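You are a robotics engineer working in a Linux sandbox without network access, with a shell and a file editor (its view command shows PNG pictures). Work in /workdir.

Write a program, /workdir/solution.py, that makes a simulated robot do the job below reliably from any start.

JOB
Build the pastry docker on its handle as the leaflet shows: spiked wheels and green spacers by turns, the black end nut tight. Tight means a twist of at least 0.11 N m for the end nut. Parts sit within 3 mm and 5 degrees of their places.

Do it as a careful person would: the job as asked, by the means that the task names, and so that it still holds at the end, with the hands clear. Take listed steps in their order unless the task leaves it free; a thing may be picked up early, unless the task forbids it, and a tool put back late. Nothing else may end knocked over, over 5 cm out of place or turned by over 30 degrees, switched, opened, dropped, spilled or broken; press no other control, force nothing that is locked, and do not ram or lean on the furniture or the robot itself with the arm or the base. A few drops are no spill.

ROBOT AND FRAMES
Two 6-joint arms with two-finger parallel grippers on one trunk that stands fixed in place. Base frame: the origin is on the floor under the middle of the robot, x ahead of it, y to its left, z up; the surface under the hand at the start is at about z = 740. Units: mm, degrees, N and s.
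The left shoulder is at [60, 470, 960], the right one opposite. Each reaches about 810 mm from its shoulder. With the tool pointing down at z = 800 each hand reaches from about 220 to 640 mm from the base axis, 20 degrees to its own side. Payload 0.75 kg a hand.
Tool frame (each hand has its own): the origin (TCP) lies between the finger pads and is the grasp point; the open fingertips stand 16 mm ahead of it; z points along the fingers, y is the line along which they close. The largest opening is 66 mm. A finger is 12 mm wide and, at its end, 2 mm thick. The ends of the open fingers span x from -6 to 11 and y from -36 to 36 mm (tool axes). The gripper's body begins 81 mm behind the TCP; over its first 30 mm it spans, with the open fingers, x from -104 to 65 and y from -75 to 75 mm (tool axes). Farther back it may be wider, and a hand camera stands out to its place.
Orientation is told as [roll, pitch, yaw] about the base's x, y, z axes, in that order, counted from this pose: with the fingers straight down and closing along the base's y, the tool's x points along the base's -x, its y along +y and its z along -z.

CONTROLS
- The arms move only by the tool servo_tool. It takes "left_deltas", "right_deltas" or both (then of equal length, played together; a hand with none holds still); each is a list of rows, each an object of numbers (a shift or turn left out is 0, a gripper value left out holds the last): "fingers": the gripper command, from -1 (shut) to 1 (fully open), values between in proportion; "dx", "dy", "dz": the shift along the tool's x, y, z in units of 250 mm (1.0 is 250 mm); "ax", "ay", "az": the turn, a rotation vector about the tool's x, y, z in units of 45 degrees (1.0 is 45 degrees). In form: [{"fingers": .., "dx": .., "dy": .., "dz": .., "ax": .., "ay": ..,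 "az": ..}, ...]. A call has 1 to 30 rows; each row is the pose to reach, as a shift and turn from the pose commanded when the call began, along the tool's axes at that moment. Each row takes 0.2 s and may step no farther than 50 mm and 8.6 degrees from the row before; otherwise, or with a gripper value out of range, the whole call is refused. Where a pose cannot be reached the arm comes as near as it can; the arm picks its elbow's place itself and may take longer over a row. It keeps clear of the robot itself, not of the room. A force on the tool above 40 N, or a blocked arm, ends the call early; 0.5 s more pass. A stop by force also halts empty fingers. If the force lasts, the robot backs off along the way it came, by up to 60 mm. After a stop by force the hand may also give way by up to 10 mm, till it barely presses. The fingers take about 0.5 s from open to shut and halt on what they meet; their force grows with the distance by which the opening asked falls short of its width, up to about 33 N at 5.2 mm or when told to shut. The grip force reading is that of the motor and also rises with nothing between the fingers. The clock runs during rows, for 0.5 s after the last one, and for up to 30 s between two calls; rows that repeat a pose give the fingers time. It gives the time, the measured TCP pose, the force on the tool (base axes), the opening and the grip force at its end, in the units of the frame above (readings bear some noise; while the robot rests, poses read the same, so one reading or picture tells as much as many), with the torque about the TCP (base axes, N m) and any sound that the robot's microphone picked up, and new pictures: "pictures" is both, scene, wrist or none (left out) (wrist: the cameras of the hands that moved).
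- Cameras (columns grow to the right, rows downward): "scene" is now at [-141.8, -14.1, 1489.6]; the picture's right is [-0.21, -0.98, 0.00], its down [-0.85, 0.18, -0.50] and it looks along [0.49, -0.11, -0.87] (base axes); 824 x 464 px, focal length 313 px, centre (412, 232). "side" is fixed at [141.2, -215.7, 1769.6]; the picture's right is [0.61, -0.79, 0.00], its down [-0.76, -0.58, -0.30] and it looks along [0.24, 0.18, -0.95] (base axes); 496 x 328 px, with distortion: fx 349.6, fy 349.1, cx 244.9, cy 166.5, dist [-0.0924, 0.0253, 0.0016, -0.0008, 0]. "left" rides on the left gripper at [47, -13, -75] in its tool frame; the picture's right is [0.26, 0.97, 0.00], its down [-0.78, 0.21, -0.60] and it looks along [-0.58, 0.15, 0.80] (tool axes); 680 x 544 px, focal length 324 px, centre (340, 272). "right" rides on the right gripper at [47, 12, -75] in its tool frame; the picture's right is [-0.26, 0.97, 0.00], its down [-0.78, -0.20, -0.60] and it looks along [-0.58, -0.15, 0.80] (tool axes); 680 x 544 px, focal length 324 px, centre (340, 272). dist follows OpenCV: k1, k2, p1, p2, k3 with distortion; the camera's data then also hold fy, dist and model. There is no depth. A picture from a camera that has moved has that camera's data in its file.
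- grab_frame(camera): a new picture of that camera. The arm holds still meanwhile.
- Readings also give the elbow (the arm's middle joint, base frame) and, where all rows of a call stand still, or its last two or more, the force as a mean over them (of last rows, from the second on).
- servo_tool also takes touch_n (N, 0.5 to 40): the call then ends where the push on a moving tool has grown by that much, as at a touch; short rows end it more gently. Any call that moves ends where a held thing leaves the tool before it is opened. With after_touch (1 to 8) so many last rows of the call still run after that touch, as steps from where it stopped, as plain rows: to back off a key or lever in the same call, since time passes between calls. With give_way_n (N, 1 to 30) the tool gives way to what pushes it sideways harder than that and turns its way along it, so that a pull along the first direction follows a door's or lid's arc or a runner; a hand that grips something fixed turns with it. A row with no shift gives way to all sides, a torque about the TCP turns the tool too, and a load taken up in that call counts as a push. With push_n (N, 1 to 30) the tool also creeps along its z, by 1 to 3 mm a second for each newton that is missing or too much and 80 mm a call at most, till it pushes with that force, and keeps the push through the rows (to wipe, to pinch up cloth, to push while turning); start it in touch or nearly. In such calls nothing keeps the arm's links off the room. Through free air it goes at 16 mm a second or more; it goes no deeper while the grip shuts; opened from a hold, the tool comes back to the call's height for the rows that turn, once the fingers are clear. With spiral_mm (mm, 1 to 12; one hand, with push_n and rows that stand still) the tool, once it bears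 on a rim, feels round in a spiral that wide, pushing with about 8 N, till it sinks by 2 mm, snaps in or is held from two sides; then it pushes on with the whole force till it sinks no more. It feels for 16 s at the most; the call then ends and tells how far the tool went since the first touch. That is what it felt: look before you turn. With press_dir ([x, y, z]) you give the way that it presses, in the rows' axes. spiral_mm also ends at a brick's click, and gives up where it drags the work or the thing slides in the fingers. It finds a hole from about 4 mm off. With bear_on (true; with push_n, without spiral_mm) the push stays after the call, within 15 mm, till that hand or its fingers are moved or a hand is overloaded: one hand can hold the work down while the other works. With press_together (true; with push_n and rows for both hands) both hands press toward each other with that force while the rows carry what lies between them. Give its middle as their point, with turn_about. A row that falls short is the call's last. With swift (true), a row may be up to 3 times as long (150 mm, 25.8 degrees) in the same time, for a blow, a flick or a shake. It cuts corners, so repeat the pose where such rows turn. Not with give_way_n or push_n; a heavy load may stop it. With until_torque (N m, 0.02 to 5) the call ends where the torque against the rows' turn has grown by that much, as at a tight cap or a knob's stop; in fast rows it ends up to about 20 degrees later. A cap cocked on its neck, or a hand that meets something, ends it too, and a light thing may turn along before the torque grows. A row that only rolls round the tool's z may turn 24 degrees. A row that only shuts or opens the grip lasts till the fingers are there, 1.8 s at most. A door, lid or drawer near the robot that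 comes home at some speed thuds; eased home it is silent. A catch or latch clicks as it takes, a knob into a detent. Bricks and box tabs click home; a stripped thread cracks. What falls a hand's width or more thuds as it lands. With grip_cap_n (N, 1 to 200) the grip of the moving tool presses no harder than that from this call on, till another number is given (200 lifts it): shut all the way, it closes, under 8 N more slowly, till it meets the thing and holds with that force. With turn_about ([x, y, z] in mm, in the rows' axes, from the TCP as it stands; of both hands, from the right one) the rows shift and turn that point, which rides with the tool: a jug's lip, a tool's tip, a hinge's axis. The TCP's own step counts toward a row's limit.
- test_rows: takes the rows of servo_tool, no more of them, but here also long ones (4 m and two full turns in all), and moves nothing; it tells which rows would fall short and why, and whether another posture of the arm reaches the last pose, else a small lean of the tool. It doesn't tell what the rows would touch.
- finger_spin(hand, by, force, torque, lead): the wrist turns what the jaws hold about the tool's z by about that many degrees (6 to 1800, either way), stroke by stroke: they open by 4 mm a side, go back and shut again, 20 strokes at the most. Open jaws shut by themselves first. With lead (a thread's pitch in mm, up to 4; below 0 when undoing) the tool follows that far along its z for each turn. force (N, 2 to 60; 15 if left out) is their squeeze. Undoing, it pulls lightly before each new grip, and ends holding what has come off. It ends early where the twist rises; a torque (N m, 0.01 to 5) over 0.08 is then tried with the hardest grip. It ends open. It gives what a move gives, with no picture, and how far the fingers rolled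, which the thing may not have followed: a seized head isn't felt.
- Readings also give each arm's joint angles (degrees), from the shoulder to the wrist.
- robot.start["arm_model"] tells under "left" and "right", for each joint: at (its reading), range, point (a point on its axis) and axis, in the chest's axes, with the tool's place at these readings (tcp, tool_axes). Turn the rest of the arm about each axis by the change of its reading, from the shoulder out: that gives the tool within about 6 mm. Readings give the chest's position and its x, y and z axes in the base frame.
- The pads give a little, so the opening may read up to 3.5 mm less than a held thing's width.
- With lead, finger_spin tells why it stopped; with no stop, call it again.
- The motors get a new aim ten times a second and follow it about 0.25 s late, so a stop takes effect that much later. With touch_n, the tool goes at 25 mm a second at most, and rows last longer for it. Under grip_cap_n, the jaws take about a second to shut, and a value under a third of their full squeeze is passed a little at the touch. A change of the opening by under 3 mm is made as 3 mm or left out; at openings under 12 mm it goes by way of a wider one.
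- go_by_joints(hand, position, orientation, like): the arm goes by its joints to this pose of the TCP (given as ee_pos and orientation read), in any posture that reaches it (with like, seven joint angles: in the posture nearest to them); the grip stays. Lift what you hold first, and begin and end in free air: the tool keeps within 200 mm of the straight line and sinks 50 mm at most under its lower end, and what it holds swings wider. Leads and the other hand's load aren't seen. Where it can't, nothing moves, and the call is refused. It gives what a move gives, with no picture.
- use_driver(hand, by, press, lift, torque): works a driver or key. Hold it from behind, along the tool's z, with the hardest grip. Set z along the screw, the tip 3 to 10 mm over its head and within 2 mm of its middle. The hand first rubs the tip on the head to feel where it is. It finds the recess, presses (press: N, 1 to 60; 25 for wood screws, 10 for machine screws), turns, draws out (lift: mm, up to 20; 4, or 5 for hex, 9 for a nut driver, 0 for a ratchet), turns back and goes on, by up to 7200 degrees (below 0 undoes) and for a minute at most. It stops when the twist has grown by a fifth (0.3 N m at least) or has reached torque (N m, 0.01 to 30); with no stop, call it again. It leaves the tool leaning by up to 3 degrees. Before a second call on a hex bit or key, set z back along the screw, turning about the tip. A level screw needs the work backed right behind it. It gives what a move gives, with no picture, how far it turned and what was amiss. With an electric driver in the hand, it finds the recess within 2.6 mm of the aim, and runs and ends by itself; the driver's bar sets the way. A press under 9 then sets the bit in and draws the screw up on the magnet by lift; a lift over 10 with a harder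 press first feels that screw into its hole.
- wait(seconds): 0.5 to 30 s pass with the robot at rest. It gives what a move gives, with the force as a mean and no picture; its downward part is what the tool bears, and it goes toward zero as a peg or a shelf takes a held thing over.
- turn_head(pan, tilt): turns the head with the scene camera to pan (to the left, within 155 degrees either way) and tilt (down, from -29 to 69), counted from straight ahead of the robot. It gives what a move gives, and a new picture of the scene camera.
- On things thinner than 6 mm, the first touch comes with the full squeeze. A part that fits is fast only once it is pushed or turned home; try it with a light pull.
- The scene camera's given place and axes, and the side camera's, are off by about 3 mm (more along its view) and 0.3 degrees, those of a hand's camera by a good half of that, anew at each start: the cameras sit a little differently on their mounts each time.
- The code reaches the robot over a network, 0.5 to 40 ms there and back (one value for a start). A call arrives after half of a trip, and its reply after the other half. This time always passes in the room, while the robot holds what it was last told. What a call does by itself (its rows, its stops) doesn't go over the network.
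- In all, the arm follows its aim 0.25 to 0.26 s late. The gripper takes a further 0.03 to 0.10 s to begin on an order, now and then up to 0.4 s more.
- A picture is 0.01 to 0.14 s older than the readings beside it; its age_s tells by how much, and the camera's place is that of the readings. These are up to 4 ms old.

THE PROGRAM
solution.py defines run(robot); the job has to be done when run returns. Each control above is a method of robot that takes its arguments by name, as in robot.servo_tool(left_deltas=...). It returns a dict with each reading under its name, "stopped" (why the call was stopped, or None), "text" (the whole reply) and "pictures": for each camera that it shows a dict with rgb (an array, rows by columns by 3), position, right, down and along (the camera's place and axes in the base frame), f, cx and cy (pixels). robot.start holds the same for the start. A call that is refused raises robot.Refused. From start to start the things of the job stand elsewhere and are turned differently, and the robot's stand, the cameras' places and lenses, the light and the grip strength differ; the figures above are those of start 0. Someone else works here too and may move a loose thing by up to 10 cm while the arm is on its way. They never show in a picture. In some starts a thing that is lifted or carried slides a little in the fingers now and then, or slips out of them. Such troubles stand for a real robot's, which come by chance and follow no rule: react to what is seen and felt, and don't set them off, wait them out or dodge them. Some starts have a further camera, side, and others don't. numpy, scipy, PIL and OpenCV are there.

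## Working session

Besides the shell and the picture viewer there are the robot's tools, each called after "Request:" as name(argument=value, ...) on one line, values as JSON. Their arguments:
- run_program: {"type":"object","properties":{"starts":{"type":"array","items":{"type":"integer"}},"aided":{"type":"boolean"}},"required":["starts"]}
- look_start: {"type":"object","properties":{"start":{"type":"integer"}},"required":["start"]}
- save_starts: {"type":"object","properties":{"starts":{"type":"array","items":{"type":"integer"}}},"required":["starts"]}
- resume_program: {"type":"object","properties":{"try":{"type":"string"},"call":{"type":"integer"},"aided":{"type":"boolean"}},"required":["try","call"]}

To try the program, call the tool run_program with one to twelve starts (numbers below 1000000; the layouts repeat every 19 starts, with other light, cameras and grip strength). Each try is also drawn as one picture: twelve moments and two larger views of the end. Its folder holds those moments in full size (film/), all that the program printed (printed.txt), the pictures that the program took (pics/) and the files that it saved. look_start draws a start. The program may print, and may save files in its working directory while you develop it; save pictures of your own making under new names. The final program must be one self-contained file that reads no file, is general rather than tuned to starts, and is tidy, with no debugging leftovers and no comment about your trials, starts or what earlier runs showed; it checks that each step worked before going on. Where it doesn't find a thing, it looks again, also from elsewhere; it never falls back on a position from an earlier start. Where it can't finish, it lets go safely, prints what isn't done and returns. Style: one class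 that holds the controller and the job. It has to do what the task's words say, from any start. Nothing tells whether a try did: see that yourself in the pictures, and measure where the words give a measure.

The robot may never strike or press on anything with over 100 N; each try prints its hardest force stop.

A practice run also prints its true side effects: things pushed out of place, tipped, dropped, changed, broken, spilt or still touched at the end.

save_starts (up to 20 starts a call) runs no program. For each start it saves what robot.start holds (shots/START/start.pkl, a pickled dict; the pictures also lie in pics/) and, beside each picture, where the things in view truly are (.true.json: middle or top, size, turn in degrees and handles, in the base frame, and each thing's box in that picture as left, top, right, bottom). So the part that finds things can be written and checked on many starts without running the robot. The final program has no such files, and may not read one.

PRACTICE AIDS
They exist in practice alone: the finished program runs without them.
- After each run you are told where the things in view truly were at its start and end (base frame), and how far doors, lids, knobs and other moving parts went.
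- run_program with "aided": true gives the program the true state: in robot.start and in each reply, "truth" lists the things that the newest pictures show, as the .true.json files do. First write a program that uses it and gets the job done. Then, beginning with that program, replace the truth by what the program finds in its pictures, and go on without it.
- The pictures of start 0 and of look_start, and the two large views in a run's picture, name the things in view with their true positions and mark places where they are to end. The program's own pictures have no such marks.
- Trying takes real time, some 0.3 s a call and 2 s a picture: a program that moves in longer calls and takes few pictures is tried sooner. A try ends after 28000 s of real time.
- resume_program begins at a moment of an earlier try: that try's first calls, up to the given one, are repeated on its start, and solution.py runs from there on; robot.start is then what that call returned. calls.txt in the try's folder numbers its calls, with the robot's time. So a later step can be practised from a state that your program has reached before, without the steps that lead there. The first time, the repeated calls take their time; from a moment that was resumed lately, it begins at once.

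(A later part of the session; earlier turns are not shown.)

Request:
run_program(starts=[31,28], aided=true)

```text
start 31: the program ran to its end; ended at 514 s after 365 calls; force stops 0; side effects: none; picture: runs/022_start31/film.png
truly, at the start (base frame, mm): spiked wheel middle [222.0, 10.0, 745.0], turned -118.0 degrees; green spacer middle [207.0, -103.0, 745.0], turned 167.0 degrees; spiked wheel middle [228.0, 158.0, 745.0], turned -34.0 degrees; green spacer middle [295.0, -184.0, 745.0], turned -124.0 degrees; spiked wheel middle [329.0, 18.0, 745.0], turned -55.0 degrees; green spacer middle [311.0, -247.0, 745.0], turned -3.0 degrees; spiked wheel middle [443.0, 202.0, 745.0], turned -150.0 degrees; green spacer middle [391.0, -208.0, 745.0], turned -98.0 degrees; spiked wheel middle [440.0, 47.0, 745.0], turned 108.0 degrees; end nut middle [450.0, -193.0, 748.0], turned -99.0 degrees; docker handle middle [358.0, -89.0, 812.0], turned -96.0 degrees; docker leaflet middle [656.0, -35.0, 873.0], turned -89.0 degrees; screw spindle middle [401.0, 379.0, 774.0], turned -96.0 degrees; large thumb nut middle [279.0, 361.0, 748.0], turned -96.0 degrees; spindle block middle [401.0, 379.0, 757.0], turned -96.0 degrees; large thumb nut middle [285.0, 421.0, 748.0], turned -96.0 degrees
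truly, at the end (base frame, mm): spiked wheel middle [274.0, -80.0, 858.0], turned -126.0 degrees; green spacer middle [274.0, -80.0, 848.0], turned 172.0 degrees; spiked wheel middle [273.0, -80.0, 838.0], turned -36.0 degrees; green spacer middle [273.0, -80.0, 789.0], turned -115.0 degrees; spiked wheel middle [273.0, -80.0, 779.0], turned -36.0 degrees; green spacer middle [274.0, -80.0, 828.0], turned 7.0 degrees; spiked wheel middle [273.0, -80.0, 818.0], turned -155.0 degrees; green spacer middle [273.0, -81.0, 809.0], turned -89.0 degrees; spiked wheel middle [273.0, -80.0, 799.0], turned 114.0 degrees; end nut middle [274.0, -80.0, 874.0], turned -9.0 degrees; large thumb nut middle [279.0, 361.0, 748.0], turned -96.0 degrees; screw spindle middle [401.0, 379.0, 774.0], turned -96.0 degrees; large thumb nut middle [285.0, 421.0, 748.0], turned -96.0 degrees; spindle block middle [401.0, 379.0, 757.0], turned -96.0 degrees; wooden tin lid middle [253.0, -502.0, 760.0], turned -96.0 degrees; docker handle middle [357.0, -89.0, 812.0], turned -96.0 degrees
The docker is built; its nut bore a twist of 0.22 N m.

start 28: the program ran to its end; ended at 471 s after 351 calls; force stops 0; side effects: none; picture: runs/022_start28/film.png
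truly, at the start (base frame, mm): spiked wheel middle [229.0, -44.0, 745.0], turned 56.0 degrees; green spacer middle [251.0, -297.0, 745.0], turned -85.0 degrees; spiked wheel middle [428.0, 113.0, 745.0], turned 1.0 degrees; green spacer middle [204.0, -384.0, 745.0], turned -166.0 degrees; spiked wheel middle [329.0, -94.0, 745.0], turned 138.0 degrees; green spacer middle [324.0, -266.0, 745.0], turned 45.0 degrees; spiked wheel middle [443.0, 23.0, 745.0], turned 22.0 degrees; green spacer middle [454.0, -248.0, 745.0], turned 113.0 degrees; spiked wheel middle [466.0, -73.0, 745.0], turned 72.0 degrees; end nut middle [405.0, -413.0, 748.0], turned -159.0 degrees; screw spindle middle [413.0, 283.0, 774.0], turned -90.0 degrees; large thumb nut middle [293.0, 252.0, 748.0], turned -90.0 degrees; docker handle middle [417.0, -187.0, 812.0], turned -90.0 degrees; spindle block middle [413.0, 283.0, 757.0], turned -90.0 degrees; large thumb nut middle [293.0, 312.0, 748.0], turned -90.0 degrees; press stand middle [372.0, 463.0, 820.0], turned -90.0 degrees
truly, at the end (base frame, mm): spiked wheel middle [332.0, -187.0, 818.0], turned -121.0 degrees; green spacer middle [332.0, -187.0, 809.0], turned -78.0 degrees; spiked wheel middle [332.0, -186.0, 838.0], turned 31.0 degrees; green spacer middle [332.0, -186.0, 848.0], turned -149.0 degrees; spiked wheel middle [332.0, -187.0, 779.0], turned 176.0 degrees; green spacer middle [332.0, -187.0, 789.0], turned 26.0 degrees; spiked wheel middle [332.0, -186.0, 858.0], turned 44.0 degrees; green spacer middle [332.0, -186.0, 828.0], turned 36.0 degrees; spiked wheel middle [332.0, -187.0, 799.0], turned 117.0 degrees; end nut middle [332.0, -186.0, 874.0], turned 44.0 degrees; large thumb nut middle [293.0, 312.0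, 748.0], turned -90.0 degrees; large thumb nut middle [293.0, 252.0, 748.0], turned -90.0 degrees; screw spindle middle [413.0, 283.0, 774.0], turned -90.0 degrees; press bridge middle [237.0, 442.0, 749.0], turned -90.0 degrees; press stand middle [372.0, 463.0, 820.0], turned -90.0 degrees; spindle block middle [413.0, 283.0, 757.0], turned -90.0 degrees
The docker is built; its nut bore a twist of 0.24 N m.
```

```bash
cd /workdir && grep -v "  move\|  fingers .* [1-9][0-9.]* ->" runs/022_start31/log.txt | cut -c1-210 | head -150
```

```text
[0 t=0] SURVEY
[4 t=6] look left at [292.  191.4 988.3] moved [ 1.6  2.3 -1.7  1.1 -0.8  0.2] cradle False [-274.9   80.3    6. ]  w[-3 15] w[ 3 -8] w[19 -7] w[13 16] map wwww 1.2s
[6 t=9] look left at [400.  137.3 948.9] moved [ 1.   5.9 -0.2  1.8 -0.2 -5.1] cradle False [-274.9   80.3    6. ]  w[-2  8] w[1 8] w[1 6] map wwwww 1.1s
[8 t=11] look left at [311.7  59.8 958.4] moved [ 0.1 -0.1 -0.3 -0.2  0.1 -0.1] cradle False [-274.9   80.3    6. ]  w[0 8] w[0 6] w[1 4] s[2 5] map swwwww 1.1s
[8 t=11] SURVEY
[12 t=18] look right at [ 287.8 -346.8  986.7] moved [-0.9 -6.  -2.5 -2.1  0.1  0.3] cradle False [-274.9   80.3    6. ]  s[3 5] map swwwww 1.0s
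[14 t=21] look right at [ 421.  -289.9  960.4] moved [ 0.1  0.1  1.9 -0.1 -0.1 -0.1] cradle False [-274.9   80.3    6. ]  s[0 3] n[1 1] map nsswwwww 0.9s
[16 t=24] look right at [ 300.  -150.5  978.7] moved [-0.3  2.2 -0.4 -0.6 -0.4  1.3] cradle True [-1.8  1.7  0.5]  w[-1  1] s[-2  3] s[-1  3] s[-1  3] s[-1  2] n[-1  2] map nsssswwwww 1.0s
[18 t=27] look right at [278.4 -80.3 935.1] moved [ 1.7 -2.8 -3.2 -0.3  0.6 -0.1] cradle True [-3.5 -0.4  0.3]  s[-4  1] s[-3  1] n[-5  1] map nsssswwwww 0.4s
[20 t=28] look right at [274.  -79.5 916.7] moved [-1.7 -0.7  2.5  0.1 -0.2  0.1] cradle True [-4.  -1.1  0.3]  s[-5  0] s[-4  0] map nsssswwwww 0.5s
[22 t=29] look right at [272.9 -80.8 899.6] moved [-0.6 -0.8  0.5  0.  -0.  -0. ] cradle True [-4.6 -1.8  0.3]  s[-5  0] s[-5  0] map nsssswwwww 0.5s
[22 t=29] PICK wheel [324.3  17.5] right yaw -9 pitch 0 cost 1
[24 t=33] look right at [328.7  15.6 819.6] moved [-1.1 -1.5  1.2 -0.1  0.3 -0.3] cradle True [-6.4 -4.4  0.2]  w[-6 -3] w[-6 -3] map nsssswwwww 0.4s
[26 t=35] look right at [326.8  13.  783.7] moved [-0.4  0.   0.7  0.  -0.   0. ] cradle False [-6.6 -4.6  0.2]  w[-6 -3] w[-5 -4] map nsssswwwww 0.5s
[28 t=39]   fingers right 0 -> 51.4 25.2 F [-2.2 -4.5  2.9] 
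[30 t=40]   held True 0.86 [ 5.8 -0.  17. ] change [ 0.5 -0.  -0.4 -1.   0.4 -0.2] opening 51.4
[30 t=40] picked right yaw -10 pitch 0 cost -19
[30 t=40] THREAD
[32 t=42]   held True 0.88 [ 5.8 -0.1 16.9] change [ 0.  -0.  -0.1  0.5 -0.1  0.2] opening 51.4
[32 t=42]   tip [-0.  -0.6  0. ] True [85. 43.] [([358.0, -89.0, 812.0], 0)]
[37 t=50] IS_ON_AXLE
[38 t=50]   stack wheel True [0.0, 1.0]
[38 t=50] is_on_axle -> True
[38 t=50] PICK spacer [ 200.2 -106.1] right yaw -180 pitch -15 cost 123
[41 t=58] look right at [ 194.8 -109.9  819.6] moved [-2.7 -3.1  0.9 -0.3  0.1  0.1] cradle False [-5.8 -2.2  0.3]  w[-6 -4] s[-7 -4] map nsssswwww 0.5s
[44 t=62] look right at [ 200.  -105.2  783.5] moved [-0.   0.   0.1 -0.  -0.  -0. ] cradle False [-5.8 -2.2  0.3]  s[-7 -4] map nsssswwww 0.5s
[46 t=65]   fingers right 0 -> 17.3 25.5 F [-0.6 -0.9  3.8] 
[48 t=66]   held True 1.0 [ 5.8 -0.1 18.1] change [ 0.5 -0.1 -0.3  0.1 -0.1  0.5] opening 17.3
[48 t=66] picked right yaw -180 pitch -15 cost 105
[48 t=66] SET_DOWN
[50 t=70] look right at [ 260.6 -240.1  794.3] moved [ 0.6 -0.3  0.2  0.  -0.  -0.1] cradle False [-5.8 -2.2  0.3]  s[-7 -4] map nssswwww 0.5s
[50 t=70]   held True 1.0 [ 5.8 -0.1 18.2] change [-0.  -0.   0.1  0.3  0.1  1.2] opening 17.3
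[54 t=75] look right at [ 261.2 -239.5  819.5] moved [ 0.1 -0.  -0.1  0.  -0.   0. ] cradle False [-5.8 -2.2  0.3]  s[-7 -4] s[-7 -4] map nsssswwww 0.5s
[54 t=75] PICK spacer [ 287.9 -187.6] right yaw 0 pitch 0 cost 0
[56 t=82] look right at [ 293.2 -184.8  816.3] moved [-0.3  2.   0.   0.3 -0.1 -0.1] cradle True [-6.1 -2.3  0.3]  s[-8 -3] s[-7 -2] s[-8 -3] n[-7 -3] map nsssswwww 0.5s
[58 t=84] look right at [ 291.1 -186.1  781.7] moved [ 0.1 -0.  -0.4 -0.   0.   0. ] cradle False [-6.  -2.2  0.3]  s[-8 -2] s[-8 -3] s[-7 -2] n[-7 -3] map nsssswwww 0.6s
[60 t=87]   fingers right 0 -> 17.5 25.1 F [0.7 0.2 2.8] 
[62 t=89]   held True 1.0 [ 3.9 -0.1 16.8] change [ 0.9 -0.1 -0.1  0.1  0.1 -1. ] opening 17.5
[62 t=89] picked right yaw 0 pitch 0 cost -20
[62 t=89] THREAD
[65 t=92]   held True 0.96 [ 3.9 -0.1 17. ] change [-0.  -0.1  0.1 -0.  -0.   2.2] opening 17.5
[65 t=92]   tip [0.8 1.6 0. ] True [81. 32.] [([359.0, -89.0, 812.0], 1)]
[70 t=100] IS_ON_AXLE
[71 t=100]   stack spacer True [0.8, 1.0]
[71 t=100] is_on_axle -> True
[71 t=100] PICK wheel [434.1  42.8] left yaw 18 pitch -8 cost 44
[75 t=108] look left at [438.   46.8 817.9] moved [ 0.8  0.9  1.6  0.1 -0.1 -0. ] cradle False [-5.6 -1.6  0.3]  w[-6 -4] map nssswwww 0.4s
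[77 t=109] look left at [437.   44.7 784.1] moved [-0.4  0.1  0.4  0.1 -0.  -0.1] cradle False [-5.8 -1.4  0.3]  w[-6 -4] map nssswwww 0.4s
[79 t=113]   fingers left 0 -> 52.8 24.8 F [-1.4  0.5 10. ] 
[81 t=114]   held True 0.92 [ 6.   0.1 17.7] change [ 0.4  0.1 -0.3 -0.  -0.1  0.1] opening 52.8
[81 t=114] picked left yaw 18 pitch -8 cost 24
[81 t=114] SET_DOWN
[83 t=116] look left at [325.4  31.7 791.8] moved [0. 0. 0. 0. 0. 0.] cradle False [-5.8 -1.4  0.3]  map nssswww 0.4s
[83 t=116]   held True 0.89 [ 6.   0.1 17.7] change [ 0.   0.  -0.1 -0.2  0.1 -0. ] opening 52.8
[87 t=121] look left at [325.7  32.4 816.4] moved [-0.2  0.7 -1.1  0.2  0.  -0.1] cradle False [-5.8 -1.3  0.3]  w[-6 -2] map nssswwww 0.4s
[87 t=121] PICK wheel [320.6  31.5] right yaw 3 pitch 0 cost 0
[91 t=131] look right at [323.   31.  819.8] moved [-2.5  1.7  1.4 -0.2 -0.1  0.1] cradle True [-6.9 -1.9  0.4]  w[-7  0] map nssswwww 0.4s
[93 t=133] look right at [327.9  34.1 783.9] moved [ 3.1 -1.8  0.3  0.3  0.5 -0. ] cradle True [-6.5 -1.9  0.4]  w[-5 -1] map nssswwww 0.4s
[95 t=136]   fingers right 0 -> 51.1 25.1 F [3.8 6.  9.6] 
[97 t=138]   held True 0.85 [ 4.  -0.2 17.2] change [-0.6 -0.2  0.2 -1.1  0.5 -0.2] opening 50.9
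[97 t=138] picked right yaw 4 pitch 0 cost -19
[97 t=138] THREAD
[99 t=140]   held True 0.88 [ 4.  -0.2 17.2] change [ 0.   0.  -0.   0.2  0.   0.1] opening 50.9
[99 t=140]   tip [0.8 1.8 0. ] True [74. 41.] [([359.0, -89.0, 812.0], 1)]
[106 t=149] IS_ON_AXLE
[107 t=149]   stack wheel True [0.0, 1.0]
[107 t=149] is_on_axle -> True
[107 t=149] PICK spacer [ 382.5 -210.2] right yaw 0 pitch 0 cost 0
[109 t=151] look right at [ 383.6 -207.   817.9] moved [-2.3 -0.5  0.4 -0.1  0.2  0.1] cradle False [-5.5 -2.   0.3]  s[-8 -2] n[-8 -3] map nssswww 0.4s
[112 t=154] look right at [ 385.7 -210.2  780.4] moved [ 0.  -0.2 -0.3  0.   0.  -0. ] cradle False [-5.5 -2.   0.3]  s[-8 -2] map nssswww 0.4s
[115 t=158]   fingers right 0 -> 17.8 25.3 F [ 5.8  5.3 -0.6] 
[117 t=159]   held True 1.0 [ 4.7 -0.1 17.9] change [ 0.1 -0.1  0.3  0.   0.   0.1] opening 17.8
[117 t=159] picked right yaw 0 pitch 0 cost -20
[117 t=159] THREAD
[120 t=162]   held True 0.99 [ 4.7 -0.1 18.1] change [-0.  -0.1  0.2  0.   0.1 -0.5] opening 17.8
[120 t=162]   tip [0.8 1.6 0. ] True [81. 28.] [([359.0, -89.0, 812.0], 1)]
[125 t=169] IS_ON_AXLE
[126 t=169]   stack spacer True [0.81, 1.0]
[126 t=169] is_on_axle -> True
[126 t=169] PICK wheel [436.5 197.5] left yaw 1 pitch -8 cost 42
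[130 t=176] look left at [435.8 194.6 820.8] moved [-2.4 -2.6  1.4 -0.  -0.1 -0.5] cradle False [-5.7 -1.5  0.3]  w[-5 -4] map nsswww 0.4s
[132 t=178] look left at [439.4 195.5 784.1] moved [-0.1 -0.   0.1 -0.  -0.   0. ] cradle False [-5.7 -1.5  0.3]  w[-5 -4] map nsswww 0.4s
[135 t=182]   fingers left 0 -> 52.8 25.7 F [-2.6  3.3  4.2] 
[137 t=184]   held True 0.84 [ 4.6  0.1 17.5] change [ 0.7  0.1 -0.6 -0.3  0.4 -0.1] opening 52.8
[137 t=184] picked left yaw -0 pitch -8 cost 21
[137 t=184] SET_DOWN
[139 t=187] look left at [327.3  31.1 791.7] moved [0. 0. 0. 0. 0. 0.] cradle False [-5.7 -1.5  0.3]  map nssww 0.4s
[139 t=187]   held True 0.85 [ 4.4  0.1 17.8] change [-0.2 -0.   0.3  0.1  0.   0.2] opening 52.8
[145 t=193] look left at [324.7  32.1 815.8] moved [-0.3  0.8 -1.   0.2  0.  -0.1] cradle False [-5.7 -1.5  0.3]  w[-9 -3] map nsswww 0.4s
[145 t=193] PICK wheel [324.5  31.4] right yaw 15 pitch 0 cost 2
[149 t=203] look right at [328.1  30.1 818. ] moved [-0.3  1.7  1.7 -0.1 -0.1 -0. ] cradle True [-6.1 -1.7  0.3]  w[-5 -1] map nsswww 0.4s
[151 t=204] look right at [331.3  36.  780.1] moved [-0.   0.1  0.1  0.  -0.   0. ] cradle False [-6.1 -1.7  0.3]  w[-5 -1] map nsswww 0.4s
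[154 t=209]   fingers right 0 -> 51.4 25.0 F [-0.2  0.1  0.2] 
[156 t=210]   held True 0.87 [ 6.2 -0.3 16.7] change [ 0.6 -0.3 -0.5 -0.3 -0.4 -0.5] opening 51.4
[156 t=210] picked right yaw 16 pitch 0 cost -15
[156 t=210] THREAD
[158 t=213]   held True 0.91 [ 6.2 -0.2 16.8] change [-0.   0.1  0.1 -0.4  0.2  0.1] opening 51.4
[158 t=213]   tip [1.  1.6 0. ] True [75. 38.] [([359.0, -89.0, 812.0], 1)]
[165 t=221] IS_ON_AXLE
[166 t=221]   stack wheel True [0.0, 1.0]
[166 t=221] is_on_axle -> True
[166 t=221] PICK spacer [ 302.3 -250.8] right yaw 0 pitch 0 cost 0
[168 t=224] look right at [ 304.2 -250.1  817.8] moved [-2.9 -1.3  0.2 -0.1  0.   0.3] cradle False [-5.6 -2.   0.3]  s[-8 -3] s[-8 -3] n[-8 -3] map nssww 0.5s
[171 t=226] look right at [ 306.1 -249.9  780.8] moved [ 0.2  0.1  0.   0.   0.  -0.1] cradle False [-5.6 -2.   0.3]  s[-8 -3] map nssww 0.4s
[174 t=230]   fingers right 0 -> 18.0 24.9 F [ 3.1  3.  -0.5] 
[176 t=231]   held True 1.0 [ 5.1 -0.1 17.7] change [-0.1 -0.1  0.2  0.   0.  -0.1] opening 18.0
[176 t=231] picked right yaw 0 pitch 0 cost -20
[176 t=231] THREAD
[178 t=234]   held True 0.99 [ 5.1 -0.1 17.8] change [-0.  -0.   0.1  0.   0.1 -0.4] opening 18.0
[178 t=234]   tip [0.6 0.2 0. ] True [87. 21.] [([359.0, -89.0, 812.0], 0)]
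[183 t=240] IS_ON_AXLE
[184 t=240]   stack spacer True [0.81, 1.0]
[184 t=240] is_on_axle -> True
[184 t=240] PICK wheel [220.7 154.2] left yaw 2 pitch 15 cost 51
[188 t=247] look left at [227.7 151.5 815.8] moved [-0.7 -2.3 -0.5 -0.3  0.1 -0.4] cradle False [-5.2 -2.   0.2]  w[-6 -3] map nsww 0.4s
[190 t=249] look left at [230.1 152.9 781. ] moved [ 0.  -0.2  0.5 -0.2 -0.1 -0.1] cradle False [-5.3 -1.9  0.2]  w[-6 -3] map nsww 0.5s
[193 t=253]   fingers left 0 -> 52.8 25.0 F [-3.5  5.8  3.8] 
[195 t=254]   held True 0.89 [ 1.4  0.  17.9] change [-0.3  0.   0.  -0.6 -1.  -0.1] opening 52.8
[195 t=254] picked left yaw -5 pitch 15 cost 30
[195 t=254] SET_DOWN
[197 t=257] look left at [312.7  30.9 792.7] moved [0. 0. 0. 0. 0. 0.] cradle False [-5.3 -1.9  0.2]  map nsw 0.4s
[197 t=257]   held True 0.94 [ 1.6  0.  17.8] change [ 0.2 -0.  -0.2  0.2  0.4 -0.1] opening 52.8
[201 t=262] look left at [314.1  28.1 815.6] moved [ 0.9 -0.8 -1.3 -0.2 -0.3 -0.1] cradle False [-5.3 -1.9  0.2]  w[-6 -4] map nsww 0.4s
[201 t=262] PICK wheel [308.8  29.4] right yaw 11 pitch 0 cost 2
[205 t=272] look right at [315.   30.3 818.7] moved [ 0.8  1.2  1.1 -0.1  0.2 -0.2] cradle True [-5.2 -2.4  0.2]  w[-3 -1] map nsww 0.5s
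[207 t=274] look right at [316.6  32.6 780.8] moved [-0.1  0.1  0.7  0.1 -0.   0. ] cradle False [-5.3 -2.4  0.2]  w[-3 -1] map nsww 0.4s
[210 t=277]   fingers right 0 -> 51.4 25.1 F [ 4.4  7.8 10.1] 
[212 t=279]   held True 0.88 [ 4.4 -0.3 16.7] change [ 0.4 -0.3 -0.2 -0.7 -0.3 -0.4] opening 51.4
[212 t=279] picked right yaw 11 pitch 0 cost -18
[212 t=279] THREAD
[215 t=282]   held True 0.88 [ 4.4 -0.1 16.8] change [ 0.   0.1  0.1 -0.2  0.2 -0. ] opening 51.4
[215 t=282]   tip [ 1. -0.  0.] True [84. 33.] [([359.0, -89.0, 812.0], 0)]
[220 t=288] IS_ON_AXLE
[221 t=288]   stack wheel True [0.0, 1.0]
[221 t=288] is_on_axle -> True
[221 t=288] PICK spacer [ 262.3 -236.6] right yaw 0 pitch 0 cost 0
[223 t=291] look right at [ 264.2 -237.   817.2] moved [-2.3 -1.8 -0.3 -0.1  0.1  0. ] cradle False [-5.6 -1.9  0.3]  s[-7 -4] n[-8 -4] map nsw 0.4s
[226 t=294] look right at [ 267.1 -235.5  781.4] moved [ 0.2  0.1  0.1  0.  -0.  -0. ] cradle False [-5.6 -1.9  0.3]  s[-7 -4] map nsw 0.5s
[228 t=297]   fingers right 0 -> 17.0 25.0 F [1.8 2.5 9.8] 
[230 t=298]   held True 1.0 [ 4.3 -0.1 18.5] change [-0.2 -0.1  0.9 -0.  -0.   0.8] opening 17.0
[230 t=298] picked right yaw 0 pitch 0 cost -20
[230 t=298] THREAD
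[233 t=301]   held True 1.0 [ 4.5 -0.1 18.2] change [ 0.2  0.1 -0.3  0.1  0.1 -1.7] opening 17.0
[233 t=301]   tip [0.4 0.2 0. ] True [78. 24.] [([359.0, -89.0, 812.0], 0)]
[239 t=308] IS_ON_AXLE
[240 t=308]   stack spacer True [0.84, 0.95]
[240 t=308] is_on_axle -> True
[240 t=308] PICK wheel [214.7   4.5] left yaw 32 pitch 36 cost 75
[244 t=316] look left at [219.8   8.8 813.2] moved [-2.  -1.9 -0.2  0.   0.5  0.1] cradle False [-5.3 -1.9  0.3]  w[-6 -4] map nw 0.4s
[246 t=317] look left at [223.9  11.7 778.6] moved [ 1.7  1.3  0.8  0.2 -0.2  0.6] cradle True [-5.7 -1.7  0.3]  w[-5 -2] map nw 0.5s
```

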